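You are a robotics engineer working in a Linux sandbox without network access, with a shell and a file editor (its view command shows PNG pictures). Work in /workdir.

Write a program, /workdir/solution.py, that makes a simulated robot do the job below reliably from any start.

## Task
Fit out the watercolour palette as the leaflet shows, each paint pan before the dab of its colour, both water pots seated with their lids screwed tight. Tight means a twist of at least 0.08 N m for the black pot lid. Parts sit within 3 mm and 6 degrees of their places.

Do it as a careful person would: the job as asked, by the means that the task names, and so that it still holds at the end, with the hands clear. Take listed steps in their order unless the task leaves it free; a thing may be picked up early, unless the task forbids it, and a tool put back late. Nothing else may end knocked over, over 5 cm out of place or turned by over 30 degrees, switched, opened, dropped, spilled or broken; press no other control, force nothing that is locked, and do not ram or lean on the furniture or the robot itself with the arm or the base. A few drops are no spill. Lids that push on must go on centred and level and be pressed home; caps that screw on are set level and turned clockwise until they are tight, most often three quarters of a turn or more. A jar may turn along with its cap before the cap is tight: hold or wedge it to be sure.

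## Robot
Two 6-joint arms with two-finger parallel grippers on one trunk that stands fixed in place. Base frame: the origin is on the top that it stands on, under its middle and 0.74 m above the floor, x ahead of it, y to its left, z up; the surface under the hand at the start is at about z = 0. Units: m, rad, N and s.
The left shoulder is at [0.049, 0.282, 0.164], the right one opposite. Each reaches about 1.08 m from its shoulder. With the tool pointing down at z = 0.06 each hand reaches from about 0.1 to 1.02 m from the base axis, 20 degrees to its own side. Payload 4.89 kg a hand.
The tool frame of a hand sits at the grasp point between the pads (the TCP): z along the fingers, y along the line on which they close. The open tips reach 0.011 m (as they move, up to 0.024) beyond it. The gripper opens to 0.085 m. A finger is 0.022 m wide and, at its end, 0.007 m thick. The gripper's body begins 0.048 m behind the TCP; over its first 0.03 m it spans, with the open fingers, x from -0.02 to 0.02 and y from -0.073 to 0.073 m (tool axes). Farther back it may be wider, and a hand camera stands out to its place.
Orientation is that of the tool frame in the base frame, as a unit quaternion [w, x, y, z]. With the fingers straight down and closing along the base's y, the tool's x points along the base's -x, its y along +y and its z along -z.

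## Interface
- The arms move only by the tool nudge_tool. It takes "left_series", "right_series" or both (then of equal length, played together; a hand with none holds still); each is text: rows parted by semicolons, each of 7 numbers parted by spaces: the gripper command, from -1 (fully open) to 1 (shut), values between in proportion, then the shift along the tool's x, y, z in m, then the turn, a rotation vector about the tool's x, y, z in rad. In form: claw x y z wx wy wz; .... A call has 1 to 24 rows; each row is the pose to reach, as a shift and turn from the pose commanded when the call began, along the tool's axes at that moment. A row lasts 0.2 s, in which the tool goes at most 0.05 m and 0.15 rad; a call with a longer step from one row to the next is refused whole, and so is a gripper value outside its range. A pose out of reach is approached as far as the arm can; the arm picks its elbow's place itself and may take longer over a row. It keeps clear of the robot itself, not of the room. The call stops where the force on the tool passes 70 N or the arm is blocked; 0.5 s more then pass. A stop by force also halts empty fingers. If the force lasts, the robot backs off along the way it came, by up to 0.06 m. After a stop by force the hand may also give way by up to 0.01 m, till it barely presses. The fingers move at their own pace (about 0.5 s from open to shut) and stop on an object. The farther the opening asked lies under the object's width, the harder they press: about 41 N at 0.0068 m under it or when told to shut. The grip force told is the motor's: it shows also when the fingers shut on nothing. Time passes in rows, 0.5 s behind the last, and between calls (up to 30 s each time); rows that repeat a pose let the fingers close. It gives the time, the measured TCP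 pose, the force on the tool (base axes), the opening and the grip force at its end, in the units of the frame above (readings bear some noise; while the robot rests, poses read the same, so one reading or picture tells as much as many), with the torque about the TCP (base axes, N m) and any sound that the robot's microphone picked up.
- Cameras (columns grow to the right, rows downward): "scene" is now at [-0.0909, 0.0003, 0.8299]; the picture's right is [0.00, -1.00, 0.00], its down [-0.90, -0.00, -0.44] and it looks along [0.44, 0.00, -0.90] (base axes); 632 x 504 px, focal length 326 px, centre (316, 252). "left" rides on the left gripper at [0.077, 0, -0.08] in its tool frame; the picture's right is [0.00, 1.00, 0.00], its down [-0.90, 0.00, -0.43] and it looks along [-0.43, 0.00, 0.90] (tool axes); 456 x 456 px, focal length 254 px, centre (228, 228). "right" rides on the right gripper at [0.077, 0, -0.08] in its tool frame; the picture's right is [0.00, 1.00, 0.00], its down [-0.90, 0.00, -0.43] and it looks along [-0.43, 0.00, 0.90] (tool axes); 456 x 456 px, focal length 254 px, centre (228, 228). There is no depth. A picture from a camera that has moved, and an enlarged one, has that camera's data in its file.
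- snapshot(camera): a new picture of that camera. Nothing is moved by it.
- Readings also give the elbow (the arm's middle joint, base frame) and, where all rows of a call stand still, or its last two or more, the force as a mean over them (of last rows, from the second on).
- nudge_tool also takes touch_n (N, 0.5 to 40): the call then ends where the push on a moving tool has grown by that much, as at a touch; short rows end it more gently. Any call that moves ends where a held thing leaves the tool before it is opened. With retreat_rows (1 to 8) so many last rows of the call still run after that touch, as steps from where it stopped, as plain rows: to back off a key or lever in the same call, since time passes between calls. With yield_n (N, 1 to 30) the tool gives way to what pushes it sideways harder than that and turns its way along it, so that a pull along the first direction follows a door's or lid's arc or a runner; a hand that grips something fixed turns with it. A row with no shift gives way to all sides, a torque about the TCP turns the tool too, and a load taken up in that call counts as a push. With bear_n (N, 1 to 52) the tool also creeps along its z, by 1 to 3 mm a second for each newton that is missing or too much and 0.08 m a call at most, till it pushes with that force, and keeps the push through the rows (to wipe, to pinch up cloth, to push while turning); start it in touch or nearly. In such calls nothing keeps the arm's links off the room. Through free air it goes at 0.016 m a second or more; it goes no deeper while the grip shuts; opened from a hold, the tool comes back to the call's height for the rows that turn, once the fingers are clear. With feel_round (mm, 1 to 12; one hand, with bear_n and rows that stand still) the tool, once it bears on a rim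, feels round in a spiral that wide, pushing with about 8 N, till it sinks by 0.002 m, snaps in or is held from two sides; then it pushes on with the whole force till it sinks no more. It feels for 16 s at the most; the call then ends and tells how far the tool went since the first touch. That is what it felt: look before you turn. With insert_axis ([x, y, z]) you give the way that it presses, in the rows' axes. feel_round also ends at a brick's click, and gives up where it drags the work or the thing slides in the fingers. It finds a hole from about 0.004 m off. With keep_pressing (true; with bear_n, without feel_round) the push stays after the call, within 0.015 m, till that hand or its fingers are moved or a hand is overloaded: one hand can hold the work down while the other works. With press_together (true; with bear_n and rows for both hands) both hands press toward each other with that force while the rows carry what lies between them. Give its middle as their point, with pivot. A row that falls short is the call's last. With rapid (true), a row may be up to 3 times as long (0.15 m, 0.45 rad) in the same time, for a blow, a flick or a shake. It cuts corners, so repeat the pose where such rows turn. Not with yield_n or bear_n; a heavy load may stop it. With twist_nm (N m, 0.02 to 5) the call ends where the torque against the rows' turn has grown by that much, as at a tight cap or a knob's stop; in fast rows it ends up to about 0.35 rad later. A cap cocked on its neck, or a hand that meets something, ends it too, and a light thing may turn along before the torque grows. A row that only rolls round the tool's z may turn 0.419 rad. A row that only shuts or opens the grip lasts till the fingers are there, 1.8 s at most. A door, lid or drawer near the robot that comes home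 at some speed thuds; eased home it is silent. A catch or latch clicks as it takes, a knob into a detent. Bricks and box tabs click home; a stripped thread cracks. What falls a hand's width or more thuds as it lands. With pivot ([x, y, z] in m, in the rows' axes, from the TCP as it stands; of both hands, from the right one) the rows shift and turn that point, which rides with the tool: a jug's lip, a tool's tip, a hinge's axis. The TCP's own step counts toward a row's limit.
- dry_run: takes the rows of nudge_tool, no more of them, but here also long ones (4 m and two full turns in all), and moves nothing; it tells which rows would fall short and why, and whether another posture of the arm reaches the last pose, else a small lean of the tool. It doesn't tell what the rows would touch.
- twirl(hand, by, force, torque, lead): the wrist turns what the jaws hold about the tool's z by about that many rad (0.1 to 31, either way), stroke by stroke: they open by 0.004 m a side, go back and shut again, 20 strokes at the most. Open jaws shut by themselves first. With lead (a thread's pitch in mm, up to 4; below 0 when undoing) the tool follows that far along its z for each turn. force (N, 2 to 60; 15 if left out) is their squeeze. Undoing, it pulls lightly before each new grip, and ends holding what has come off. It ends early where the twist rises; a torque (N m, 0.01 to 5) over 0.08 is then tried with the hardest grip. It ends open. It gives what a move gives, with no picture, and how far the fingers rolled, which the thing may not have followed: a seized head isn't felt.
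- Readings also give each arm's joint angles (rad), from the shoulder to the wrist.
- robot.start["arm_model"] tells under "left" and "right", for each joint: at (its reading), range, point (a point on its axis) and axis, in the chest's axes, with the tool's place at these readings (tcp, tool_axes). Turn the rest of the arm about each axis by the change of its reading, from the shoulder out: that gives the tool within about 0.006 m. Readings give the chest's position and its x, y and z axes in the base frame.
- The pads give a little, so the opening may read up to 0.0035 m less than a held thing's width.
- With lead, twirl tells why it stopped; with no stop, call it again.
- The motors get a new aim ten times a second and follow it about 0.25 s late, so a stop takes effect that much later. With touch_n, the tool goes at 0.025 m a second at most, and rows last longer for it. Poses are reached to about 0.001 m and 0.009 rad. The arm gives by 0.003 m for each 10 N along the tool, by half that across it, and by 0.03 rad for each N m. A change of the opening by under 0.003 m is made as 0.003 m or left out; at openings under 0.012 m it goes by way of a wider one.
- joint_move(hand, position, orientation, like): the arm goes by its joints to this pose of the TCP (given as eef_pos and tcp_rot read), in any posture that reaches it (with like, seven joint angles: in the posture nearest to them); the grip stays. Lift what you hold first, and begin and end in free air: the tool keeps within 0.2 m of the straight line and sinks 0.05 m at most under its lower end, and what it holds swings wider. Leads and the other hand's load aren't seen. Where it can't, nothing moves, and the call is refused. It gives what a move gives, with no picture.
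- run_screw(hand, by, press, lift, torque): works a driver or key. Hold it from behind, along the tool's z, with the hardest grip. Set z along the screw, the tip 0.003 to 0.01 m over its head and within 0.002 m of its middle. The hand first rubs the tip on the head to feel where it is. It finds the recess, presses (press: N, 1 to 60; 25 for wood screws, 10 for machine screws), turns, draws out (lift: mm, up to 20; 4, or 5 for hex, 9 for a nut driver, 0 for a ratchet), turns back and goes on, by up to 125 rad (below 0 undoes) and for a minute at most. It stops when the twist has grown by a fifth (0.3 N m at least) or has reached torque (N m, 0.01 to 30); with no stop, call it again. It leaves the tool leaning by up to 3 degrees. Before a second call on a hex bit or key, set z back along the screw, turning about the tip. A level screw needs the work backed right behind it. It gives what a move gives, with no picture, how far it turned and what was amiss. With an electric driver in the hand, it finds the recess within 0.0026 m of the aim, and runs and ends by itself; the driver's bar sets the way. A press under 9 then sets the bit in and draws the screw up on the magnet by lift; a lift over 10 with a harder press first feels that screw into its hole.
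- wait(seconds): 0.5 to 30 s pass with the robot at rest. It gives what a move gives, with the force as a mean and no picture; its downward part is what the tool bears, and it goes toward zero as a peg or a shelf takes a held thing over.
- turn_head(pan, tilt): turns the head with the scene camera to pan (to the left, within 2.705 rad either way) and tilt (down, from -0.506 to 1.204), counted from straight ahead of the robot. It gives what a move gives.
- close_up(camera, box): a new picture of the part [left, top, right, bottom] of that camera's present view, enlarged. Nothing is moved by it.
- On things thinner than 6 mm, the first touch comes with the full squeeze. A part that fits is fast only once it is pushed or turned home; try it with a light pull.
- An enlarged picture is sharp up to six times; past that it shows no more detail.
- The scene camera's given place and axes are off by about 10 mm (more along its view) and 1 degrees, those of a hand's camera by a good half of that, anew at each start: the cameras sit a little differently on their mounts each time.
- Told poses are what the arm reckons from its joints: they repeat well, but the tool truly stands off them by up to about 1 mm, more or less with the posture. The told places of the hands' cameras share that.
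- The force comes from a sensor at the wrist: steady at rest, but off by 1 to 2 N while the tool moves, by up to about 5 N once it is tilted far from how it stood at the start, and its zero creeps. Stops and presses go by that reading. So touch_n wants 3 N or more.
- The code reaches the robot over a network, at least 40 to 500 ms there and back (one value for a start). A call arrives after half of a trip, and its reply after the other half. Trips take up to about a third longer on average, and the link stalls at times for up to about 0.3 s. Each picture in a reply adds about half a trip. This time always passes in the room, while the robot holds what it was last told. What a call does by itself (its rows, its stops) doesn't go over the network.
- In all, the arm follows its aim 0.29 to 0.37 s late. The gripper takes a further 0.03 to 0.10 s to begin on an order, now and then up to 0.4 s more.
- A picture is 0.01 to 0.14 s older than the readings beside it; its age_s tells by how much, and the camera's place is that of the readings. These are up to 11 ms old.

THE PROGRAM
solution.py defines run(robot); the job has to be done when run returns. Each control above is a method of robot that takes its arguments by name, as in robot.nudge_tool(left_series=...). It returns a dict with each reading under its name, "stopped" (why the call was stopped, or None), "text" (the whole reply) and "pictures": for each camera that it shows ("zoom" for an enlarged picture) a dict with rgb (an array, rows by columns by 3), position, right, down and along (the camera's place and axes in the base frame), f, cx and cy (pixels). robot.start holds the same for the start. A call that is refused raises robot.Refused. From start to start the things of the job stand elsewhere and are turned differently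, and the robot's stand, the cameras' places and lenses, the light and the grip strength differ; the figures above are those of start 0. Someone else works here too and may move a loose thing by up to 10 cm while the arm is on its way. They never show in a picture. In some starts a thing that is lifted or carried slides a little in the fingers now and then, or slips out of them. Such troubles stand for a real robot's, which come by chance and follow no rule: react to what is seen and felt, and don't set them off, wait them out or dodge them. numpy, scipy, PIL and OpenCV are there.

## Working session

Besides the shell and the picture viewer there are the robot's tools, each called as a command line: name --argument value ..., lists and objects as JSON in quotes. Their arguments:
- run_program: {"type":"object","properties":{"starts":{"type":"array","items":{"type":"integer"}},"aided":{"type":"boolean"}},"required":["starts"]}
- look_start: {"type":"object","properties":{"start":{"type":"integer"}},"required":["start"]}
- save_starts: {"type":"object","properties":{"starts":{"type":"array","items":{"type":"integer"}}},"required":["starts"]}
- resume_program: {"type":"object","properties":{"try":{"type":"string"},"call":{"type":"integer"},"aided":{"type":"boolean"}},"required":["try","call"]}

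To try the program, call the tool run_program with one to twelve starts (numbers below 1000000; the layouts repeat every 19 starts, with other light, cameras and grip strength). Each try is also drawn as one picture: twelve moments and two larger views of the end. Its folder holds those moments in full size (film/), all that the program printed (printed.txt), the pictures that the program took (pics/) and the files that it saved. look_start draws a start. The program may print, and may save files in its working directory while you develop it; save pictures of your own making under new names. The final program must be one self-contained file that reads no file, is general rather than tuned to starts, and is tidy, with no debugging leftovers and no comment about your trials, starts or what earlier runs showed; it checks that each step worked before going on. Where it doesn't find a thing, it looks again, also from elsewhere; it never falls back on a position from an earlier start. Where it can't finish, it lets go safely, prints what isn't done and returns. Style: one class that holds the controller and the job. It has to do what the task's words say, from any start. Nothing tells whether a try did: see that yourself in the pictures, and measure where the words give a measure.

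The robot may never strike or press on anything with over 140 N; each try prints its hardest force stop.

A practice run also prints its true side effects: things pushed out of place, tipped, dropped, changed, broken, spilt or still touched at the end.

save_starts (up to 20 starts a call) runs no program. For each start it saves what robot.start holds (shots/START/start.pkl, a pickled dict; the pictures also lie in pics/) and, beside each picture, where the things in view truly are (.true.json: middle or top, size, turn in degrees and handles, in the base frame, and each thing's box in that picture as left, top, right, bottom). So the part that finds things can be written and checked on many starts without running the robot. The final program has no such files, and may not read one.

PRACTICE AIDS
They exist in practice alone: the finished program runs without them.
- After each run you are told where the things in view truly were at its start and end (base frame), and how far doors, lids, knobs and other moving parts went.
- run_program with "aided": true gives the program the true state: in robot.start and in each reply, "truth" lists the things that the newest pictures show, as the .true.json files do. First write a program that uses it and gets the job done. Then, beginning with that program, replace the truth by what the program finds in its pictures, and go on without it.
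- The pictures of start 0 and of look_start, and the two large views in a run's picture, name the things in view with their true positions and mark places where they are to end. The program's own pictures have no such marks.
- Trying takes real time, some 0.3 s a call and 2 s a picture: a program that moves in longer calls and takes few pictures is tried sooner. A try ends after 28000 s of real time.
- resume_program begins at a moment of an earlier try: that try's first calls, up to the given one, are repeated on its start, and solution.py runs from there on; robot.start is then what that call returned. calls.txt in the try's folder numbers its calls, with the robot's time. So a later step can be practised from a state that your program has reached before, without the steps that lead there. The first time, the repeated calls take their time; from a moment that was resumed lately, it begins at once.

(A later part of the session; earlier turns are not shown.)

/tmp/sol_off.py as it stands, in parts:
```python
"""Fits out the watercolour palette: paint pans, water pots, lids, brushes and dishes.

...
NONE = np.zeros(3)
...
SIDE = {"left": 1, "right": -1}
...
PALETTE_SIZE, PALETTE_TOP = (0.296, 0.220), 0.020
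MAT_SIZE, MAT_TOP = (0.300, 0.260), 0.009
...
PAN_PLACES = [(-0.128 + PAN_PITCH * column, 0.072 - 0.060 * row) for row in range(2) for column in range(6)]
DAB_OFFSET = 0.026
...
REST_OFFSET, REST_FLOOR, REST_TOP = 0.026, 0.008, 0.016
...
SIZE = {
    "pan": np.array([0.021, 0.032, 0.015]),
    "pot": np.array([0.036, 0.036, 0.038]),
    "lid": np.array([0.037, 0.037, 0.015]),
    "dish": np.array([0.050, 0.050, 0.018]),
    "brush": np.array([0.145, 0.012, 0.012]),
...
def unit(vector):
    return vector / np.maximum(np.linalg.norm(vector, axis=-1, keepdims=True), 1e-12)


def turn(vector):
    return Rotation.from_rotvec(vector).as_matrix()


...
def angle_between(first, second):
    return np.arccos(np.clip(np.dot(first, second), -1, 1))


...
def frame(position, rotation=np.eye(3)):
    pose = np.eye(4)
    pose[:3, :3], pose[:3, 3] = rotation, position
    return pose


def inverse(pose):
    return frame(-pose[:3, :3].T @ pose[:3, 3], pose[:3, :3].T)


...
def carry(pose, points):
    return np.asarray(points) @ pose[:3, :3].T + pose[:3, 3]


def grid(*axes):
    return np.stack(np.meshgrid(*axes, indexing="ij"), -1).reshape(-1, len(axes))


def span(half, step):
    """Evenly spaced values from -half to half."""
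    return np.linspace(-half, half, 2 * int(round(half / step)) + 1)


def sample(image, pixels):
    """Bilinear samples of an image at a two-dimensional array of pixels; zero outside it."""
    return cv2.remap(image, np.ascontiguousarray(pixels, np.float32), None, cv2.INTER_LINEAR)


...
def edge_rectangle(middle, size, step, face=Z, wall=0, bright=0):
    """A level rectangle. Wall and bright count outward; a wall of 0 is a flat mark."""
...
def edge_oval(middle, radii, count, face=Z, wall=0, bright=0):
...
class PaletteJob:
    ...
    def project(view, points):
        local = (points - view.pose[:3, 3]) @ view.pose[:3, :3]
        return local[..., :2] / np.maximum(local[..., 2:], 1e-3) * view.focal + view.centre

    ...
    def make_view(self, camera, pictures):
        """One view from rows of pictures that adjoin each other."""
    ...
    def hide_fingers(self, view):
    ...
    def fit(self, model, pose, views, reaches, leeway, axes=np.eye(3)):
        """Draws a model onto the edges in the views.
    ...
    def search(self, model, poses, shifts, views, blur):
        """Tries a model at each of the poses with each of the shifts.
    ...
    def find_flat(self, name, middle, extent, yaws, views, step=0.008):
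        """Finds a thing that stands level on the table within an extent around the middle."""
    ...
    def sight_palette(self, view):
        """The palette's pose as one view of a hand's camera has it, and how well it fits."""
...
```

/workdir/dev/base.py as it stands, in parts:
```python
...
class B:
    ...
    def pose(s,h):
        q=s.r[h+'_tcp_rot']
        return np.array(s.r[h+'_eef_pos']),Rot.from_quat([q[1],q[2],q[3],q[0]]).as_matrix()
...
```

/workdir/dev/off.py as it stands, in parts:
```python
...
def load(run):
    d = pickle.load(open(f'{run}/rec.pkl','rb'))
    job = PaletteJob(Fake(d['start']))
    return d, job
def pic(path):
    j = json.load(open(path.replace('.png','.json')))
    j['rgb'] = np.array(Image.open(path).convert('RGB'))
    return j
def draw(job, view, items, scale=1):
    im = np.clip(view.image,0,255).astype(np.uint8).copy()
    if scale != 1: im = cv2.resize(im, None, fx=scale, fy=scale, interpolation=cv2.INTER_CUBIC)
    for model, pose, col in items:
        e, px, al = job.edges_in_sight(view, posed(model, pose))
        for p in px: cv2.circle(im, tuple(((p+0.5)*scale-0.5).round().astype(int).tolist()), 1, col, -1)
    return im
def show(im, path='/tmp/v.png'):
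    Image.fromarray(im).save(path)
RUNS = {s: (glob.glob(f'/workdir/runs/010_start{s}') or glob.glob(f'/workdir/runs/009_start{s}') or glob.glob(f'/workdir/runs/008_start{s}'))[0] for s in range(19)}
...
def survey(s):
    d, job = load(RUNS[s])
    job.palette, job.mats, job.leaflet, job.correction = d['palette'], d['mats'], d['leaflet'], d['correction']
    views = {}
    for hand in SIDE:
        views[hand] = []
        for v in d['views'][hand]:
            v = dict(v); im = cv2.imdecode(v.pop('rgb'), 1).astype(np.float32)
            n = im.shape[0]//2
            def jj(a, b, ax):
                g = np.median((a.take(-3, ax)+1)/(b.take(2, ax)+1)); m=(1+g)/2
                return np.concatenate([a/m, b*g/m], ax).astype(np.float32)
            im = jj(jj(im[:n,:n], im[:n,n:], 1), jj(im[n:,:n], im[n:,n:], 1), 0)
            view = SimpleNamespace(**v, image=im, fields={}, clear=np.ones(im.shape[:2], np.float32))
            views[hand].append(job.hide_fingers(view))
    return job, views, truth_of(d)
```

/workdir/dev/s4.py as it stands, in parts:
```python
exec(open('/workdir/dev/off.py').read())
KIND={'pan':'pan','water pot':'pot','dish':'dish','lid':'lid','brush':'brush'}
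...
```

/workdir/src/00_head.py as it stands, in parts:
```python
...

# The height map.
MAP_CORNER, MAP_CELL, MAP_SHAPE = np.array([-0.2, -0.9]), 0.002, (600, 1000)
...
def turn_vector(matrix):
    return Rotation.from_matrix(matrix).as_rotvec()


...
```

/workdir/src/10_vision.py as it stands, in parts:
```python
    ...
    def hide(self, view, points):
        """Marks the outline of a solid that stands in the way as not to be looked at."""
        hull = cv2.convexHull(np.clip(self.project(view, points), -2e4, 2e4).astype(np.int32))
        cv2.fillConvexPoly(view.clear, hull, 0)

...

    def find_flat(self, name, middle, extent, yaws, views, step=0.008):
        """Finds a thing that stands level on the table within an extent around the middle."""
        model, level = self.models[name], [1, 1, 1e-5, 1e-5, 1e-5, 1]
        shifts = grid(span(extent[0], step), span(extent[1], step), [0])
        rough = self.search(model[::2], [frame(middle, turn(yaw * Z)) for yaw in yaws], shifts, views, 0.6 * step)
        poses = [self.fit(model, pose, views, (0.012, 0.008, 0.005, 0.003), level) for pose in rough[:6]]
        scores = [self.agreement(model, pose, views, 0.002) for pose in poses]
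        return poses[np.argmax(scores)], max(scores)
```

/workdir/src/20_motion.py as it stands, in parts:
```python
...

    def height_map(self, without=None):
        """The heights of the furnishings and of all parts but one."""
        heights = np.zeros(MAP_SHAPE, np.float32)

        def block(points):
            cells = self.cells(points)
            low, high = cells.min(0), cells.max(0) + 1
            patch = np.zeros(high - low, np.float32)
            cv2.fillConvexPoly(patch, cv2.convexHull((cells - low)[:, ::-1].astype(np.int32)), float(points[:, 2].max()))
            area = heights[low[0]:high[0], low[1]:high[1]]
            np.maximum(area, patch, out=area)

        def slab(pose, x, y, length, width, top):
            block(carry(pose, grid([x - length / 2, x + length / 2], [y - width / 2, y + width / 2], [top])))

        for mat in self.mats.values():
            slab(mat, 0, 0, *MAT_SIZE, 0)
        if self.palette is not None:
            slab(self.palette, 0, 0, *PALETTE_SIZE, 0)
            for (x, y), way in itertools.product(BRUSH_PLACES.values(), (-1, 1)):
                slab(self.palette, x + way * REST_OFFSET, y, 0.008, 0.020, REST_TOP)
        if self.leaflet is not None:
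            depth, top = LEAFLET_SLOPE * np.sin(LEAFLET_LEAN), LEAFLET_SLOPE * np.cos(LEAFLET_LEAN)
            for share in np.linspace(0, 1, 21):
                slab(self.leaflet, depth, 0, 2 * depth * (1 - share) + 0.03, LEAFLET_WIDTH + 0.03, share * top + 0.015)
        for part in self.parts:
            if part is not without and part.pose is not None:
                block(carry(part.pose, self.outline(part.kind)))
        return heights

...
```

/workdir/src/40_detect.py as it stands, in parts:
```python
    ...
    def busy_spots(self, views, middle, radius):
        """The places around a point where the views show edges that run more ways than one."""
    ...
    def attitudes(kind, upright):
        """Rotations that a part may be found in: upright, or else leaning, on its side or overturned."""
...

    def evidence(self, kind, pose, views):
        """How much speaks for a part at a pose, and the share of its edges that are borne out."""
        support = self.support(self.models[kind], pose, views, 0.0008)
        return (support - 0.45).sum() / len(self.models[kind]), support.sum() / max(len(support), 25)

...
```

```bash
cd /workdir; python - <<'EOF'
s=open('src/40_detect.py').read()
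s=s[:s.index('    def evidence(')]
s+='''    def colour_at(self, view, points, normal):
        """The median colour of points on a face, or None where the view doesn't show it."""
        pixels = self.project(view, points)[None]
        seen = sample(view.clear, pixels)[0] > 0.99
        if seen.sum() < 0.3 * len(points) or unit(view.pose[:3, 3] - points.mean(0)) @ normal < 0.3:
            return None
        return np.median(sample(view.image, pixels)[0][seen], axis=0) + 2

    def tint(self, views, pose, paint, white):
        """The logarithm of a paint's colour against the white beside it, from the view with the least sheen."""
        pairs = [[self.colour_at(view, carry(pose, points), pose[:3, 2]) for points in (paint, white)] for view in views]
        tints = [np.log(colour / reference) for colour, reference in pairs if colour is not None and reference is not None]
        return min(tints, key=np.sum, default=None)

    def pan_tint(self, pose, views):
        rim = edge_rectangle(0.0075 * Z, SIZE["pan"][:2] - 0.001, 0.002)[:, :3]
        return self.tint(views, pose, grid(span(0.006, 0.002), span(0.01, 0.002), [0.007]), rim)

    def hue(self, pose, views):
        """The shares of red, green and blue in the middle of a part, and its brightness against its surroundings."""
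        colours, shades = [], []
        for view in views:
            ray = unit(view.pose[:3, 3] - pose[:3, 3])
            colour = self.colour_at(view, carry(pose, grid(span(0.012, 0.002), span(0.002, 0.002), span(0.002, 0.002))), ray)
            around = self.colour_at(view, pose[:3, 3] + edge_oval(NONE, 0.035, 24)[:, :3], ray)
            if colour is not None and around is not None:
                colours.append(colour / colour.sum())
                shades.append(colour.sum() / around.sum())
        return (np.mean(colours, axis=0), min(shades)) if colours else (np.full(3, np.nan), np.nan)

    def judged(self, kind, pose, views):
        """A sighting: how much speaks for a part at a pose, and its colour where that matters."""
        support = self.support(self.models[kind], pose, views, 0.0008)
        (red, green, blue), shade = self.hue(pose, views)
        sighting = SimpleNamespace(kind=kind, pose=pose, tint=None, colour=None, hue=(red, green, blue, shade),
                                   agreement=support.sum() / max(len(support), 25),
                                   evidence=(support - 0.45).sum() / len(self.models[kind]) / len(views))
        if kind == "pan":
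            sighting.tint = self.pan_tint(pose, views)
        if kind == "brush":
            sighting.colour = "red" if red > blue else "blue"
        return sighting

    def best_guess(self, kind, spot, upright, views, ground):
        """The best sighting of a part that rests near a spot."""
        model, outline, reach = self.models[kind], self.outline(kind), 0.036 if kind == "brush" else 0.018
        cells = self.cells(spot + grid(span(0.024, 0.006), span(0.024, 0.006), [0]))
        levels = [level for level in (0, MAT_TOP, PALETTE_TOP) if np.isclose(ground[cells[:, 0], cells[:, 1]], level, atol=0.002).any()]
        if kind == "brush":
            levels += [level + REST_FLOOR for level in levels]
        shifts = grid(span(reach, 0.003), span(reach, 0.003), levels or [0])
        poses = [frame(spot - (outline @ rotation[2]).min() * Z, rotation) for rotation in self.attitudes(kind, upright)]
        poses = self.search(model[::2], poses, shifts, views, 0.0012)[:2 if upright else 6]
        if kind == "brush":
            poses += [poses[0] @ frame(way * X, turn(np.pi * Z)) for way in (-0.038, -0.02, -0.008)]
        poses = [self.fit(model, pose, views, (0.003, 0.002, 0.0015, 0.001), [0.005, 0.005, 0.002, 0.1, 0.1, 0.2]) for pose in poses]
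        return max((self.judged(kind, pose, views) for pose in poses), key=lambda sighting: sighting.evidence)

    @staticmethod
    def distance_to(part, point):
        """How far a point lies from a part's core, seen from above."""
        core = max(SIZE[part.kind][0] - SIZE[part.kind][1], 0) / 2
        offset = (point - part.pose[:3, 3]) * (1, 1, 0)
        return np.linalg.norm((offset - part.pose[:3, 0] * np.clip(offset @ part.pose[:3, 0], -core, core))[:2])

    def overlap(self, first, second):
        room = 0.4 * (SIZE[first.kind][:2].min() + SIZE[second.kind][:2].min())
        return min(self.distance_to(first, second.pose[:3, 3]), self.distance_to(second, first.pose[:3, 3])) < room

    def find_parts(self, views, middle, radius, wanted, known):
        """Sightings of parts around a point, but for the known ones. Wanted counts them by kind."""
        ground, found = self.height_map(parts=False), []
        spots = self.busy_spots(views, middle, radius)[:45]

        def missing():
            return [kind for kind, count in wanted.items() if sum(part.kind == kind for part in found) < count]

        def explained(spot):
            return any(self.distance_to(part, spot) < 0.5 * SIZE[part.kind][1] + 0.006 for part in known + found)

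        def accept(sighting):
            if sighting.kind in missing() and not any(self.overlap(sighting, part) for part in known + found):
                found.append(sighting)

        doubtful = []
        for upright in (True, False):
            for spot, kind in itertools.product(spots, wanted):
                if kind in missing() and not explained(spot):
                    sighting = self.best_guess(kind, spot, upright, views, ground)
                    if sighting.agreement > 0.8 and sighting.evidence > 0.24:
                        accept(sighting)
                    elif sighting.evidence > 0.11:
                        doubtful.append(sighting)
        for sighting in sorted(doubtful, key=lambda sighting: -sighting.evidence):
            accept(sighting)
        return found
'''
open('src/40_detect.py','w').write(s)
s=open('src/20_motion.py').read()
s=s.replace('def height_map(self, without=None):','def height_map(self, without=None, parts=True):').replace('for part in self.parts:\n            if part is not without','for part in self.parts if parts else []:\n            if part is not without')
open('src/20_motion.py','w').write(s)
EOF
cat > dev/s5.py <<'EOF'
exec(open('/workdir/dev/off.py').read())
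KIND={'pan':'pan','water pot':'pot','dish':'dish','lid':'lid','brush':'brush'}
def kind_of(t): return [v for k,v in KIND.items() if k in t['name']][0]
def tilt(p): return np.degrees(angle_between(p[:3,2],Z))
for s in map(int, sys.argv[1:]):
    job, views, truth = survey(s); res={}
    for hand in SIDE:
        t0=time.time()
        m0 = job.mats[hand]
        job.mats[hand], sc = job.find_flat('mat', m0[:3,3], (0.08,0.08), span(0.5,0.035), views[hand])
        mid = job.mats[hand][:3,3]
        found = job.find_parts(views[hand], mid, 0.22, {'pan':12} if hand=='left' else dict(pot=2,lid=2,dish=2,brush=2), [])
        line=f'{s} {hand} mat {sc:.2f} moved {np.linalg.norm(mid-m0[:3,3])*1000:.0f} n={len(found)} {time.time()-t0:.0f}s'
        for g in found:
            near = min([t for t in truth[1:] if kind_of(t)==g.kind] or [dict(centre=(9,9,9),tilt=0,name='?')], key=lambda t: np.linalg.norm(t['centre']-g.pose[:3,3]))
            e=np.linalg.norm(g.pose[:3,3]-near['centre'])*1000; g.name = near['name'] if e<20 else '?'
            if g.agreement<0.8 or g.evidence<0.24 or (e<40 and (e>2.5 or (g.kind!='brush' and abs(tilt(g.pose)-near['tilt'])>4))):
                line += f" | {g.kind} ev{g.evidence:.2f} ag{g.agreement:.2f} t{tilt(g.pose):.0f}/{near['tilt']} e{e:.1f}"
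        print(line, flush=True); res[hand]=found
    pickle.dump(dict(found=res, mats=job.mats), open(f'/tmp/found{s}.pkl','wb'))
EOF
export OMP_NUM_THREADS=1 OPENBLAS_NUM_THREADS=1; (python dev/s5.py 0 1 2 3 4 5 6 7 8 9 > /tmp/a.txt 2>&1 &  sleep 2; python dev/s5.py 10 11 12 13 14 15 16 17 18 > /tmp/b.txt 2>&1; wait); cat /tmp/a.txt /tmp/b.txt
```

```text
0 left mat 0.89 moved 2 n=12 11s | pan ev0.22 ag0.73 t90/90 e1.5
0 right mat 0.87 moved 3 n=8 8s
1 left mat 0.84 moved 0 n=12 12s | pan ev0.22 ag0.80 t90/90 e0.8
1 right mat 0.89 moved 1 n=8 9s
2 left mat 0.89 moved 0 n=12 7s
2 right mat 0.92 moved 1 n=8 8s | lid ev0.27 ag0.87 t5/0 e3.1
3 left mat 0.89 moved 1 n=12 6s
3 right mat 0.55 moved 36 n=8 52s | brush ev0.21 ag0.70 t10/0 e15640.0
4 left mat 0.86 moved 1 n=12 2s
4 right mat 0.57 moved 9 n=8 8s
5 left mat 0.92 moved 1 n=12 13s | pan ev0.24 ag0.82 t90/90 e0.7
5 right mat 0.90 moved 2 n=8 7s | lid ev0.30 ag0.88 t2/0 e2.7
6 left mat 0.88 moved 1 n=12 6s
6 right mat 0.91 moved 3 n=8 62s | brush ev0.25 ag0.76 t2/0 e1.2
7 left mat 0.80 moved 1 n=12 12s | pan ev0.28 ag0.79 t30/30 e1.4 | pan ev0.24 ag0.78 t5/0 e3.0 | pan ev0.23 ag0.75 t4/0 e0.9 | pan ev0.21 ag0.73 t3/0 e1.0 | pan ev0.21 ag0.70 t23/22 e3.2 | pan ev0.19 ag0.70 t2/0 e1.4 | pan ev0.15 ag0.68 t3/0 e0.9 | pan ev0.14 ag0.63 t26/26 e1.3
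7 right mat 0.92 moved 1 n=8 4s
8 left mat 0.93 moved 5 n=11 13s
8 right mat 0.94 moved 5 n=8 14s
9 left mat 0.90 moved 2 n=12 13s | pan ev0.27 ag0.78 t24/22 e1.7 | pan ev0.26 ag0.80 t1/0 e1.8 | pan ev0.25 ag0.78 t1/0 e1.8 | pan ev0.25 ag0.78 t3/0 e1.8 | pan ev0.23 ag0.78 t2/0 e1.8
9 right mat 0.92 moved 0 n=8 11s
10 left mat 0.90 moved 1 n=12 3s
10 right mat 0.93 moved 46 n=8 8s
11 left mat 0.87 moved 1 n=12 7s
11 right mat 0.57 moved 26 n=8 8s
12 left mat 0.87 moved 2 n=12 7s
12 right mat 0.90 moved 1 n=8 41s
13 left mat 0.92 moved 0 n=12 2s
13 right mat 0.41 moved 91 n=7 51s | brush ev0.22 ag0.73 t8/0 e15653.3
14 left mat 0.96 moved 1 n=12 10s | pan ev0.22 ag0.79 t90/90 e2.4 | pan ev0.21 ag0.73 t90/90 e2.0
14 right mat 0.34 moved 51 n=8 98s | lid ev0.29 ag0.87 t178/0 e1.0 | brush ev0.25 ag0.76 t3/0 e15633.2 | pot ev0.14 ag0.62 t0/0 e1.5
15 left mat 0.91 moved 0 n=12 13s | pan ev0.27 ag0.80 t0/0 e2.1
15 right mat 0.93 moved 1 n=8 5s
16 left mat 0.89 moved 7 n=12 6s
16 right mat 0.89 moved 7 n=8 8s
17 left mat 0.86 moved 1 n=12 9s
17 right mat 0.90 moved 3 n=8 4s
18 left mat 0.85 moved 0 n=12 4s
18 right mat 0.95 moved 3 n=8 5s
```

```bash
cd /workdir; cat > dev/s6.py <<'EOF'
exec(open('/workdir/dev/off.py').read())
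ims=[]
for a in sys.argv[1:]:
    s, hand, k = a.split(','); s=int(s); hand={'l':'left','r':'right'}[hand]
    job, views, truth = survey(s); r = pickle.load(open(f'/tmp/found{s}.pkl','rb'))
    v = views[hand][int(k)]
    ims.append(cv2.resize(draw(job, v, [(job.models['mat'], r['mats'][hand], (0,255,0))]+[(job.models[g.kind][::2], g.pose, (255,255,0)) for g in r['found'][hand]]), (620,620), interpolation=cv2.INTER_AREA))
while len(ims)%3: ims.append(ims[0]*0)
show(np.vstack([np.hstack(ims[i:i+3]) for i in range(0,len(ims),3)]))
EOF
python dev/s6.py 3,r,1 4,r,1 13,r,1 14,r,1 8,l,1 7,l,1
```

```text
(no output)
```

View /tmp/v.png

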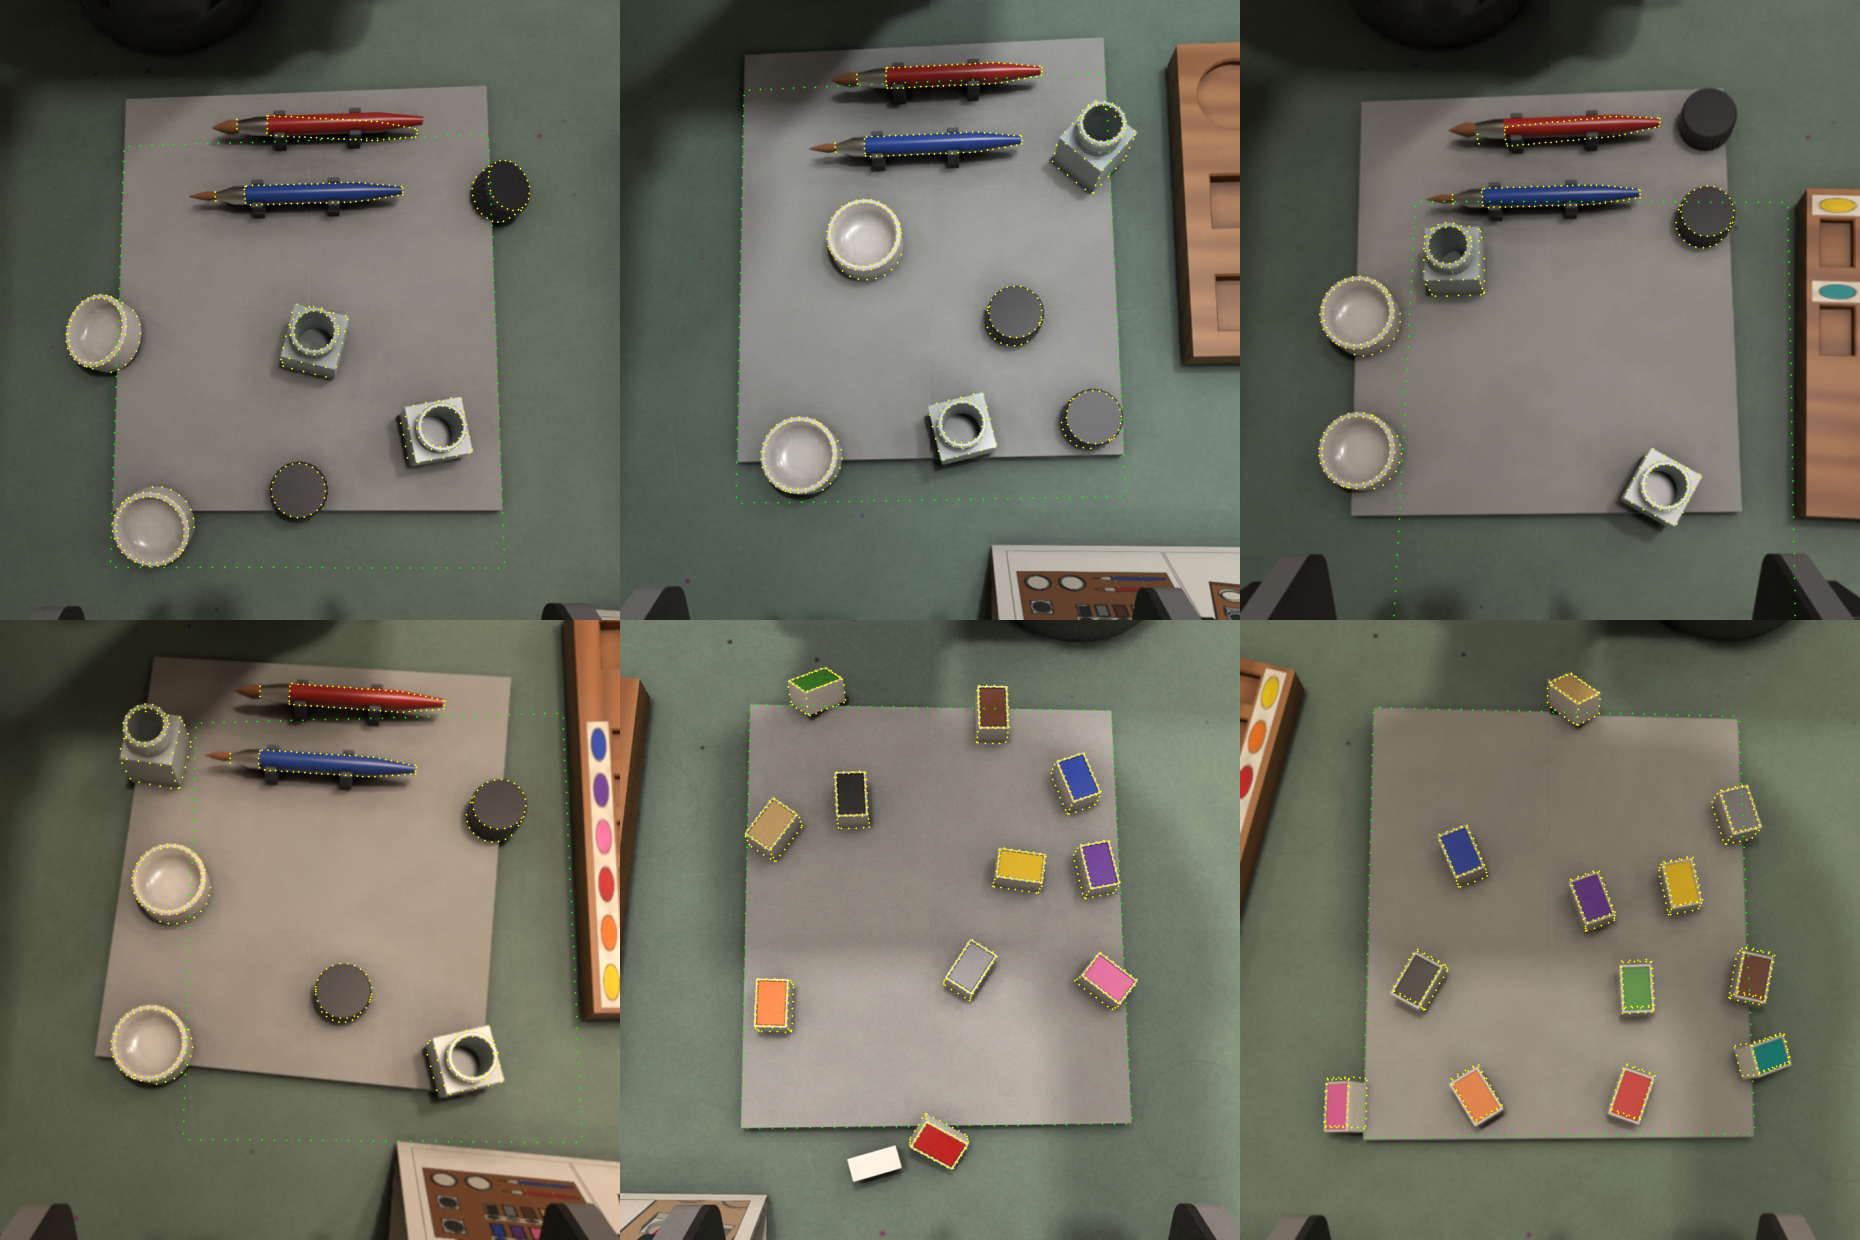

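```bash
cd /workdir; python - <<'EOF'
s=open('src/10_vision.py').read()
old=s[s.index('    def find_flat'):]
new='''    def find_flat(self, name, middle, extent, yaws, views):
        """Finds a thing that stands level on the table within an extent around the middle."""
        model, guesses = self.models[name], [frame(middle, turn(yaw * Z)) for yaw in yaws]
        shifts = grid(span(0.024, 0.008), span(0.024, 0.008), [0])
        rough = [self.search(model[::3], guesses, block + shifts, views, 0.005)[0]
                 for block in grid(span(extent[0], 0.05), span(extent[1], 0.05), [0])]
        poses = [self.fit(model, pose, views, (0.012, 0.008, 0.005, 0.003), LEVEL) for pose in rough]
        scores = [self.agreement(model, pose, views, 0.002) for pose in poses]
        return poses[np.argmax(scores)], max(scores)

    def without(self, views, parts):
        """Copies of the views in which the parts are hidden."""
        views = [SimpleNamespace(**{**vars(view), "clear": view.clear.copy(), "fields": {}}) for view in views]
        for view, part in itertools.product(views, parts):
            self.hide(view, carry(part.pose, self.outline(part.kind) * (1 + 0.003 / SIZE[part.kind])))
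        return views
'''
s=s.replace(old,new)
open('src/10_vision.py','w').write(s)
s=open('src/00_head.py').read()
s=s.replace('# The height map.','''# The leeway of a fit for a thing that stands level: shifts in m, then turns in rad.
LEVEL = (1, 1, 1e-5, 1e-5, 1e-5, 1)

# The height map.''')
open('src/00_head.py','w').write(s)
EOF
cat > dev/s7.py <<'EOF'
exec(open('/workdir/dev/off.py').read())
for s in map(int, sys.argv[1:]):
    job, views, truth = survey(s)
    for hand in SIDE:
        t0=time.time()
        m0 = job.mats[hand]
        m, sc = job.find_flat('mat', m0[:3,3], (0.05,0.05), span(0.5,0.035), views[hand])
        line=f'{s} {hand} {sc:.2f} {time.time()-t0:.1f}s'
        for v in views[hand]:
            p = job.fit(job.models['mat'], m, [v], (0.003,0.002,0.0015,0.001), [1,1,1,1e-5,1e-5,1])
            line += f' {((p[:3,3]-m[:3,3])*1000).round(1)} {turn_vector(p[:3,:3]@m[:3,:3].T)[2]*1000:.1f}'
        print(line)
EOF
python dev/s7.py 0 3 4 7 8 9 11 13 14 15; for f in runs/009_start7/pics/04[0-9]_zoom.json; do cut -c1-140 $f; echo; done
```

```text
0 left 0.89 0.8s [-0.2  0.8 -1. ] 1.8 [-0.4 -0.3 -0.6] -0.0 [ 0.6 -0.1 -0.3] -0.5
0 right 0.87 0.8s [ 0.4  0.  -0.3] 0.6 [-0.5 -0.  -0.6] -0.0 [-0.3  0.2 -0.9] -0.4
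3 left 0.89 0.8s [-0.   0.2 -0.7] 0.0 [-0.2  0.1 -0.6] -0.2 [ 0.1 -0.1 -0.7] -0.1
3 right 0.87 0.7s [-0.1 -0.6 -0.7] -1.1 [-0.4  0.2 -0.6] 0.2 [ 0.1  0.1 -0.2] 0.2
4 left 0.86 0.8s [ 0.4  0.3 -0.9] 0.8 [-0.3  0.3 -0.6] 0.4 [-0.1 -0.2 -0.5] -0.4
4 right 0.88 0.8s [-0.1 -0.7 -0.3] -0.3 [-0.1  0.2 -0.1] 0.1 [ 0.   0.4 -0.4] -0.1
7 left 0.79 0.8s [-0.2  0.4 -0.4] 0.2 [ 2.1 -0.3 -1.2] 1.2 [-0.2 -0.4 -0.6] -0.3
7 right 0.92 0.8s [ 0.1 -0.1 -0.5] -0.2 [-0.2 -0.  -0.4] 0.2 [-0.1  0.1 -0.6] -0.0
8 left 0.93 0.8s [-0.2  0.7 -0.7] 0.4 [-0.3 -0.1 -0.5] -0.3 [ 0.5 -0.4 -0.5] 0.2
8 right 0.94 0.8s [ 0.3 -0.3 -0.4] 0.2 [-0.4 -0.1 -0.3] -0.0 [ 0.   0.4 -0.6] -0.3
9 left 0.90 0.9s [ 1.1  0.3 -0. ] 0.6 [-0.1  0.1 -0.4] -0.4 [-0.9 -0.8 -0.9] -0.7
9 right 0.92 0.9s [-0.1 -0.5 -0.8] -0.4 [-0.7 -0.  -1. ] 0.9 [ 0.5  0.2 -0.4] 0.5
11 left 0.87 0.8s [-0.1  0.3 -0.5] 0.8 [-0.2 -0.1 -0.8] -0.1 [ 0.1 -0.1 -0.4] -0.4
11 right 0.90 0.8s [-0.2 -0.1 -0.9] -1.9 [-0.3 -0.  -0.7] 0.2 [ 0.1 -0.  -0.5] 0.9
13 left 0.92 0.8s [ 0.4  0.5 -0.4] 0.3 [-0.2  0.2 -0.7] -1.0 [-0.4 -0.8 -0.4] -0.0
13 right 0.83 0.8s [-0.4 -0.6 -0.3] 0.6 [-0.1  0.2 -0.2] -0.1 [ 0.6  0.3 -0.2] -0.1
14 left 0.96 0.7s [-0.   0.2 -0.4] 0.5 [-0.2 -0.2 -0.8] 0.2 [ 0.  -0.2 -1.1] -0.7
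14 right 0.83 0.7s [-0.1 -0.3 -0.8] -0.2 [-0.6  0.2 -0.8] 0.1 [ 0.1  0.  -0.7] -0.7
15 left 0.91 0.8s [ 0.7 -0.  -0.1] -0.0 [-0.4  0.2 -1.1] -0.1 [-0.7 -0.4 -0.8] 0.1
15 right 0.93 0.8s [-0.  -0.5 -0.5] -0.7 [-0.5  0.3 -0.8] 0.9 [ 0.2  0.3 -0.8] 0.2
{"position": [0.3117, 0.1281, 0.407], "right": [-0.0481, 0.9229, 0.3821], "down": [0.9324, -0.0957, 0.3485], "along": [0.3581, 0.373, -0.855

{"position": [0.3117, 0.1281, 0.4069], "right": [-0.0478, 0.9229, 0.3821], "down": [0.9324, -0.0959, 0.3484], "along": [0.3582, 0.3729, -0.8

{"position": [0.3117, 0.1281, 0.4069], "right": [-0.0478, 0.9229, 0.382], "down": [0.9324, -0.0959, 0.3484], "along": [0.3581, 0.3728, -0.85

{"position": [0.3117, 0.1281, 0.4069], "right": [-0.0478, 0.9229, 0.382], "down": [0.9324, -0.0959, 0.3484], "along": [0.3581, 0.3728, -0.85

{"position": [0.5098, 0.2747, 0.4063], "right": [0.0028, 0.9989, 0.0462], "down": [0.9951, 0.0018, -0.0982], "along": [-0.0982, 0.0462, -0.9

{"position": [0.5108, 0.2748, 0.4064], "right": [0.0031, 0.9989, 0.0465], "down": [0.9945, 0.0019, -0.1042], "along": [-0.1042, 0.0465, -0.9

{"position": [0.5108, 0.2748, 0.4064], "right": [0.0033, 0.9989, 0.046], "down": [0.9943, 0.0017, -0.1068], "along": [-0.1067, 0.0461, -0.99
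```

```bash
cd /workdir; python - <<'EOF'
s=open('src/40_detect.py').read()
old=s[s.index('    def find_parts('):]
new='''    def find_parts(self, views, middle, radius, wanted, known):
        """Sightings of parts around a point, but for the known ones. Wanted counts them by kind."""
        ground, found, doubtful = self.height_map(parts=False), [], []

        def missing():
            return [kind for kind, count in wanted.items() if sum(part.kind == kind for part in found) < count]

        def accept(sighting):
            if sighting.kind in missing() and not any(self.overlap(sighting, part) for part in known + found):
                found.append(sighting)

        for upright, tries in ((True, 40), (False, 24)):
            rest = self.without(views, known + found)
            for spot, kind in itertools.product(self.busy_spots(rest, middle, radius)[:tries], wanted):
                if kind in missing() and all(self.distance_to(part, spot) > 0.5 * SIZE[part.kind][1] for part in known + found):
                    sighting = self.best_guess(kind, spot, upright, rest, ground)
                    if sighting.agreement > 0.8 and sighting.evidence > 0.22:
                        accept(sighting)
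                    elif sighting.evidence > 0.11:
                        doubtful.append(sighting)
        for sighting in sorted(doubtful, key=lambda sighting: -sighting.evidence):
            accept(sighting)
        return found
'''
s=s.replace(old,new)
open('src/40_detect.py','w').write(s)
s=open('dev/s5.py').read()
s=s.replace("(0.08,0.08)","(0.05,0.05)")
s=s.replace("        mid = job.mats","""        for v in views[hand]:
            p = job.fit(job.models['mat'], job.mats[hand], [v], (0.003,0.002,0.0015,0.001), LEVEL)
            v.pose = job.mats[hand] @ inverse(p) @ v.pose
        mid = job.mats""")
open('dev/s5.py','w').write(s)
EOF
export OMP_NUM_THREADS=1 OPENBLAS_NUM_THREADS=1; (python dev/s5.py 0 1 2 3 4 5 6 7 8 9 > /tmp/a.txt 2>&1 &  sleep 2; python dev/s5.py 10 11 12 13 14 15 16 17 18 > /tmp/b.txt 2>&1; wait); cat /tmp/a.txt /tmp/b.txt
cat > dev/s8.py <<'EOF'
exec(open('/workdir/dev/off.py').read())
names='yellow orange red pink purple blue teal green beige brown grey black'.split()
T={n:[] for n in names}; D={n:[] for n in names}; H={}
for s in range(19):
    d, job = load(RUNS[s]); job.palette=d['palette']; job.correction=d['correction']
    r = pickle.load(open(f'/tmp/found{s}.pkl','rb'))
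    vs=[]
    for f in sorted(glob.glob(f'{RUNS[s]}/pics/*_left.png'))[1:5]:
        v = job.hide_fingers(job.make_view('left', [[pic(f)]])); p,sc = job.sight_palette(v); v.pose = job.palette@inverse(p)@v.pose; vs.append(v)
    for n,(x,y) in zip(names,PAN_PLACES):
        t = job.tint(vs, job.palette@frame((x,y+DAB_OFFSET,0)), grid(span(0.006,0.002), span(0.002,0.001),[0]), grid([-0.0135,0.0135],[-0.004,-0.003,0.003,0.004],[0]))
        D[n].append(t)
    for g in r['found']['left']:
        if g.tint is not None and g.name!='?': T[g.name.split()[0]].append(g.tint)
    for g in r['found']['left']+r['found']['right']: H.setdefault(g.kind+str(g.colour), []).append(g.hue)
for n in names: print(f'{n:7s}', np.mean(T[n],0).round(2), np.std(T[n],0).round(2), len(T[n]), '| dab', np.mean(D[n],0).round(2), np.std(D[n],0).round(2))
for k in H: print(k, np.nanmin(H[k],0), np.nanmax(H[k],0))
pickle.dump((T,D), open('/tmp/TD.pkl','wb'))
EOF
python dev/s8.py
```

```text
0 left mat 0.89 moved 2 n=12 5s
0 right mat 0.87 moved 3 n=8 8s
1 left mat 0.83 moved 0 n=12 8s | pan ev0.22 ag0.81 t90/90 e0.8
1 right mat 0.89 moved 1 n=8 9s
2 left mat 0.89 moved 0 n=12 9s
2 right mat 0.92 moved 1 n=8 10s | lid ev0.28 ag0.88 t6/0 e2.8
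3 left mat 0.89 moved 1 n=12 8s
3 right mat 0.87 moved 2 n=8 8s
4 left mat 0.86 moved 1 n=12 6s
4 right mat 0.88 moved 37 n=8 5s
5 left mat 0.92 moved 1 n=12 9s | pan ev0.23 ag0.81 t90/90 e0.9
5 right mat 0.90 moved 2 n=8 9s
6 left mat 0.88 moved 1 n=12 7s
6 right mat 0.91 moved 3 n=8 71s | brush ev0.25 ag0.75 t0/0 e1.2
7 left mat 0.79 moved 1 n=12 15s | pan ev0.24 ag0.77 t1/0 e0.9
7 right mat 0.92 moved 1 n=8 6s
8 left mat 0.93 moved 5 n=12 7s
8 right mat 0.94 moved 5 n=8 13s
9 left mat 0.90 moved 2 n=12 4s
9 right mat 0.92 moved 0 n=8 12s
10 left mat 0.90 moved 1 n=12 2s
10 right mat 0.93 moved 46 n=8 9s
11 left mat 0.87 moved 1 n=12 3s
11 right mat 0.90 moved 2 n=8 9s
12 left mat 0.87 moved 2 n=12 8s
12 right mat 0.90 moved 1 n=8 42s
13 left mat 0.92 moved 0 n=12 3s
13 right mat 0.83 moved 2 n=8 12s
14 left mat 0.96 moved 1 n=12 13s | pan ev0.38 ag0.92 t0/0 e2.5 | pan ev0.22 ag0.79 t90/90 e2.6 | pan ev0.18 ag0.69 t89/90 e2.3
14 right mat 0.83 moved 39 n=8 13s | lid ev0.27 ag0.85 t177/0 e0.9
15 left mat 0.91 moved 0 n=12 9s
15 right mat 0.93 moved 1 n=8 4s
16 left mat 0.89 moved 7 n=12 6s
16 right mat 0.89 moved 7 n=8 9s
17 left mat 0.86 moved 1 n=12 9s
17 right mat 0.90 moved 3 n=8 4s
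18 left mat 0.85 moved 0 n=12 3s
18 right mat 0.95 moved 3 n=8 5s
yellow  [ 0.1  -0.04 -1.63] [0.06 0.07 0.45] 19 | dab [-0.04 -0.15 -1.57] [0.04 0.04 0.22]
orange  [ 0.05 -0.5  -1.38] [0.05 0.19 0.54] 19 | dab [-0.03 -0.6  -1.45] [0.02 0.04 0.12]
red     [-0.09 -1.25 -1.27] [0.05 0.31 0.33] 19 | dab [-0.2  -1.42 -1.42] [0.04 0.06 0.07]
pink    [ 0.06 -0.56 -0.17] [0.03 0.05 0.03] 19 | dab [-0.02 -0.69 -0.2 ] [0.05 0.08 0.06]
purple  [-0.64 -1.1  -0.24] [0.05 0.1  0.04] 19 | dab [-0.89 -1.48 -0.36] [0.07 0.12 0.07]
blue    [-1.29 -0.94 -0.14] [0.18 0.1  0.05] 19 | dab [-1.54 -1.11 -0.21] [0.21 0.13 0.07]
teal    [-1.3  -0.29 -0.27] [0.36 0.09 0.09] 19 | dab [-1.6  -0.45 -0.37] [0.2  0.08 0.08]
green   [-1.07 -0.41 -1.32] [0.1  0.06 0.18] 19 | dab [-1.22 -0.52 -1.4 ] [0.14 0.09 0.2 ]
beige   [-0.02 -0.17 -0.45] [0.03 0.06 0.16] 19 | dab [-0.11 -0.24 -0.52] [0.03 0.03 0.04]
brown   [-0.63 -1.04 -1.26] [0.09 0.11 0.18] 19 | dab [-0.8  -1.23 -1.46] [0.1  0.13 0.23]
grey    [-0.41 -0.39 -0.35] [0.18 0.16 0.15] 19 | dab [-0.62 -0.57 -0.48] [0.12 0.11 0.11]
black   [-1.26 -1.28 -1.26] [0.33 0.33 0.32] 19 | dab [-1.63 -1.65 -1.63] [0.17 0.17 0.21]
panNone [0.1423 0.1624 0.0915 0.3303] [0.6965 0.5054 0.5573 2.0007]
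potNone [0.3143 0.3365 0.2932 0.4777] [0.3677 0.3493 0.342  1.2833]
brushred [0.6287 0.1724 0.1337 0.5346] [0.6928 0.199  0.1742 0.6678]
brushblue [0.1701 0.2724 0.479  0.598 ] [0.2332 0.2904 0.5553 0.7004]
lidNone [0.3283 0.3235 0.2874 0.2655] [0.3851 0.336  0.3405 0.5083]
dishNone [0.3352 0.33   0.2825 1.0557] [0.3856 0.3403 0.3292 1.8645]
```

```bash
cd /workdir; cat > dev/s9.py <<'EOF'
import pickle, numpy as np
from scipy.optimize import linear_sum_assignment
T,D = pickle.load(open('/tmp/TD.pkl','rb'))
names=list(T)
for mode in ('log','exp','sqrt'):
  f={'log':lambda x:x,'exp':np.exp,'sqrt':lambda x:np.exp(x/2)}[mode]
  bad=0; margins=[]; nn=0
  for s in range(19):
    t=f(np.array([T[n][s] for n in names])); d=f(np.array([D[n][s] for n in names]))
    C=((t[:,None]-d[None])**2).sum(2)
    r,c=linear_sum_assignment(C); bad+=(r!=c).sum(); nn+=(C.argmin(1)!=np.arange(12)).sum()
    M=C+C.T-np.diag(C)[:,None]-np.diag(C)[None]+np.eye(12)*9
    i,j=np.unravel_index(M.argmin(),M.shape); margins.append((round(float(M.min()/np.median(M)),3),names[i],names[j]))
  print(mode,bad,nn,sorted(margins)[:4])
for n in ('yellow','orange','red','black','grey','beige'): print(n, np.exp(np.array(T[n])).round(2).tolist())
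EOF
python dev/s9.py
```

```text
log 17 37 [(-1.739, 'brown', 'black'), (-0.359, 'red', 'beige'), (-0.343, 'orange', 'beige'), (-0.122, 'teal', 'grey')]
exp 18 18 [(-1.127, 'brown', 'black'), (-0.5, 'red', 'beige'), (-0.474, 'orange', 'beige'), (-0.195, 'beige', 'grey')]
sqrt 17 24 [(-1.413, 'black', 'brown'), (-0.421, 'red', 'beige'), (-0.408, 'orange', 'beige'), (-0.103, 'grey', 'beige')]
yellow [[1.0800000429153442, 0.9399999976158142, 0.3100000023841858], [1.1299999952316284, 1.0, 0.18000000715255737], [1.159999966621399, 1.0199999809265137, 0.23999999463558197], [1.1699999570846558, 1.0, 0.11999999731779099], [1.1200000047683716, 0.9800000190734863, 0.2800000011920929], [0.9200000166893005, 0.7799999713897705, 0.05999999865889549], [1.1699999570846558, 1.0499999523162842, 0.2199999988079071], [1.1799999475479126, 1.0299999713897705, 0.28999999165534973], [1.059999942779541, 0.9200000166893005, 0.25999999046325684], [1.0800000429153442, 0.9399999976158142, 0.18000000715255737], [1.059999942779541, 0.9200000166893005, 0.25999999046325684], [1.190000057220459, 1.0399999618530273, 0.25], [1.1100000143051147, 0.949999988079071, 0.23999999463558197], [1.0800000429153442, 0.9200000166893005, 0.1899999976158142], [1.1299999952316284, 0.9700000286102295, 0.07000000029802322], [1.090000033378601, 0.949999988079071, 0.20000000298023224], [1.1399999856948853, 1.0399999618530273, 0.30000001192092896], [1.100000023841858, 0.9399999976158142, 0.11999999731779099], [1.1100000143051147, 0.9700000286102295, 0.30000001192092896]]
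orange [[0.9599999785423279, 0.47999998927116394, 0.14000000059604645], [1.0299999713897705, 1.0199999809265137, 1.0299999713897705], [0.9599999785423279, 0.5099999904632568, 0.1599999964237213], [1.0700000524520874, 0.6000000238418579, 0.28999999165534973], [1.090000033378601, 0.6299999952316284, 0.23999999463558197], [1.0499999523162842, 0.5699999928474426, 0.1899999976158142], [1.100000023841858, 0.6000000238418579, 0.27000001072883606], [1.1399999856948853, 0.6299999952316284, 0.23000000417232513], [1.0499999523162842, 0.5699999928474426, 0.23999999463558197], [1.059999942779541, 0.5699999928474426, 0.25], [1.0800000429153442, 0.6100000143051147, 0.33000001311302185], [1.059999942779541, 0.5400000214576721, 0.14000000059604645], [1.059999942779541, 0.550000011920929, 0.18000000715255737], [1.0, 0.5199999809265137, 0.1599999964237213], [1.0099999904632568, 0.9900000095367432, 0.9900000095367432], [1.0099999904632568, 0.5600000023841858, 0.27000001072883606], [1.090000033378601, 0.6399999856948853, 0.25999999046325684], [1.0399999618530273, 0.5799999833106995, 0.2800000011920929], [1.1299999952316284, 0.5799999833106995, 0.1599999964237213]]
red [[0.8500000238418579, 0.2800000011920929, 0.2800000011920929], [0.8899999856948853, 0.28999999165534973, 0.2800000011920929], [0.8999999761581421, 0.23000000417232513, 0.2199999988079071], [0.8899999856948853, 0.20000000298023224, 0.1899999976158142], [0.8799999952316284, 0.25, 0.23999999463558197], [0.9399999976158142, 0.3199999928474426, 0.3199999928474426], [0.9900000095367432, 0.33000001311302185, 0.3199999928474426], [0.9900000095367432, 0.27000001072883606, 0.25999999046325684], [0.8600000143051147, 0.20000000298023224, 0.18000000715255737], [0.8899999856948853, 0.27000001072883606, 0.25], [0.9100000262260437, 0.3100000023841858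, 0.30000001192092896], [0.9100000262260437, 0.25999999046325684, 0.25999999046325684], [0.9100000262260437, 0.25, 0.25], [0.9200000166893005, 0.3199999928474426, 0.3199999928474426], [0.8899999856948853, 0.27000001072883606, 0.25999999046325684], [0.8500000238418579, 0.28999999165534973, 0.2800000011920929], [0.949999988079071, 0.2800000011920929, 0.27000001072883606], [0.9900000095367432, 0.949999988079071, 0.9700000286102295], [0.9900000095367432, 0.2800000011920929, 0.27000001072883606]]
black [[0.2199999988079071, 0.2199999988079071, 0.23000000417232513], [0.25999999046325684, 0.25999999046325684, 0.25999999046325684], [0.23000000417232513, 0.23999999463558197, 0.23999999463558197], [0.25999999046325684, 0.25, 0.25999999046325684], [0.3199999928474426, 0.3199999928474426, 0.33000001311302185], [0.27000001072883606, 0.27000001072883606, 0.2800000011920929], [0.20999999344348907, 0.20000000298023224, 0.20999999344348907], [0.3100000023841858, 0.30000001192092896, 0.3100000023841858], [0.25999999046325684, 0.25999999046325684, 0.25999999046325684], [0.28999999165534973, 0.2800000011920929, 0.2800000011920929], [0.20999999344348907, 0.20000000298023224, 0.1899999976158142], [0.30000001192092896, 0.30000001192092896, 0.3100000023841858], [0.2199999988079071, 0.2199999988079071, 0.23000000417232513], [0.3100000023841858, 0.3100000023841858, 0.3199999928474426], [1.0, 0.9599999785423279, 0.949999988079071], [0.27000001072883606, 0.25999999046325684, 0.25999999046325684], [0.3400000035762787, 0.3400000035762787, 0.36000001430511475], [0.25999999046325684, 0.25, 0.25], [0.25, 0.23999999463558197, 0.23999999463558197]]
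grey [[0.5899999737739563, 0.6200000047683716, 0.6600000262260437], [0.6299999952316284, 0.6399999856948853, 0.6600000262260437], [1.0499999523162842, 1.0299999713897705, 1.0399999618530273], [0.6800000071525574, 0.699999988079071, 0.7300000190734863], [0.6200000047683716, 0.6499999761581421, 0.6800000071525574], [1.1200000047683716, 1.0800000429153442, 1.0800000429153442], [0.6000000238418579, 0.6200000047683716, 0.6399999856948853], [0.7400000095367432, 0.75, 0.7699999809265137], [0.6299999952316284, 0.6499999761581421, 0.6700000166893005], [0.6100000143051147, 0.6200000047683716, 0.6399999856948853], [0.6000000238418579, 0.6100000143051147, 0.6299999952316284], [0.6499999761581421, 0.6700000166893005, 0.7099999785423279], [0.6100000143051147, 0.6200000047683716, 0.6399999856948853], [0.6000000238418579, 0.6200000047683716, 0.6499999761581421], [0.6700000166893005, 0.6899999976158142, 0.7099999785423279], [0.5600000023841858, 0.5699999928474426, 0.5799999833106995], [0.6499999761581421, 0.6600000262260437, 0.6899999976158142], [0.6000000238418579, 0.6100000143051147, 0.6299999952316284], [0.6499999761581421, 0.6700000166893005, 0.699999988079071]]
beige [[1.0499999523162842, 1.0099999904632568, 1.0099999904632568], [0.9700000286102295, 0.8399999737739563, 0.6100000143051147], [0.9700000286102295, 0.8399999737739563, 0.6499999761581421], [0.9300000071525574, 0.7900000214576721, 0.5799999833106995], [1.0099999904632568, 0.8600000143051147, 0.6200000047683716], [0.9300000071525574, 0.800000011920929, 0.5899999737739563], [1.0, 0.949999988079071, 0.9599999785423279], [0.9700000286102295, 0.8100000023841858, 0.5600000023841858], [0.9399999976158142, 0.800000011920929, 0.5799999833106995], [0.949999988079071, 0.800000011920929, 0.5899999737739563], [1.0, 0.8199999928474426,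 0.6299999952316284], [1.0099999904632568, 0.8799999952316284, 0.6899999976158142], [0.9900000095367432, 0.8500000238418579, 0.6200000047683716], [0.9800000190734863, 0.8399999737739563, 0.5899999737739563], [0.9900000095367432, 0.8500000238418579, 0.6100000143051147], [0.9399999976158142, 0.7900000214576721, 0.5400000214576721], [0.9900000095367432, 0.8399999737739563, 0.6100000143051147], [0.9800000190734863, 0.8299999833106995, 0.6000000238418579], [1.0, 0.8600000143051147, 0.6399999856948853]]
```

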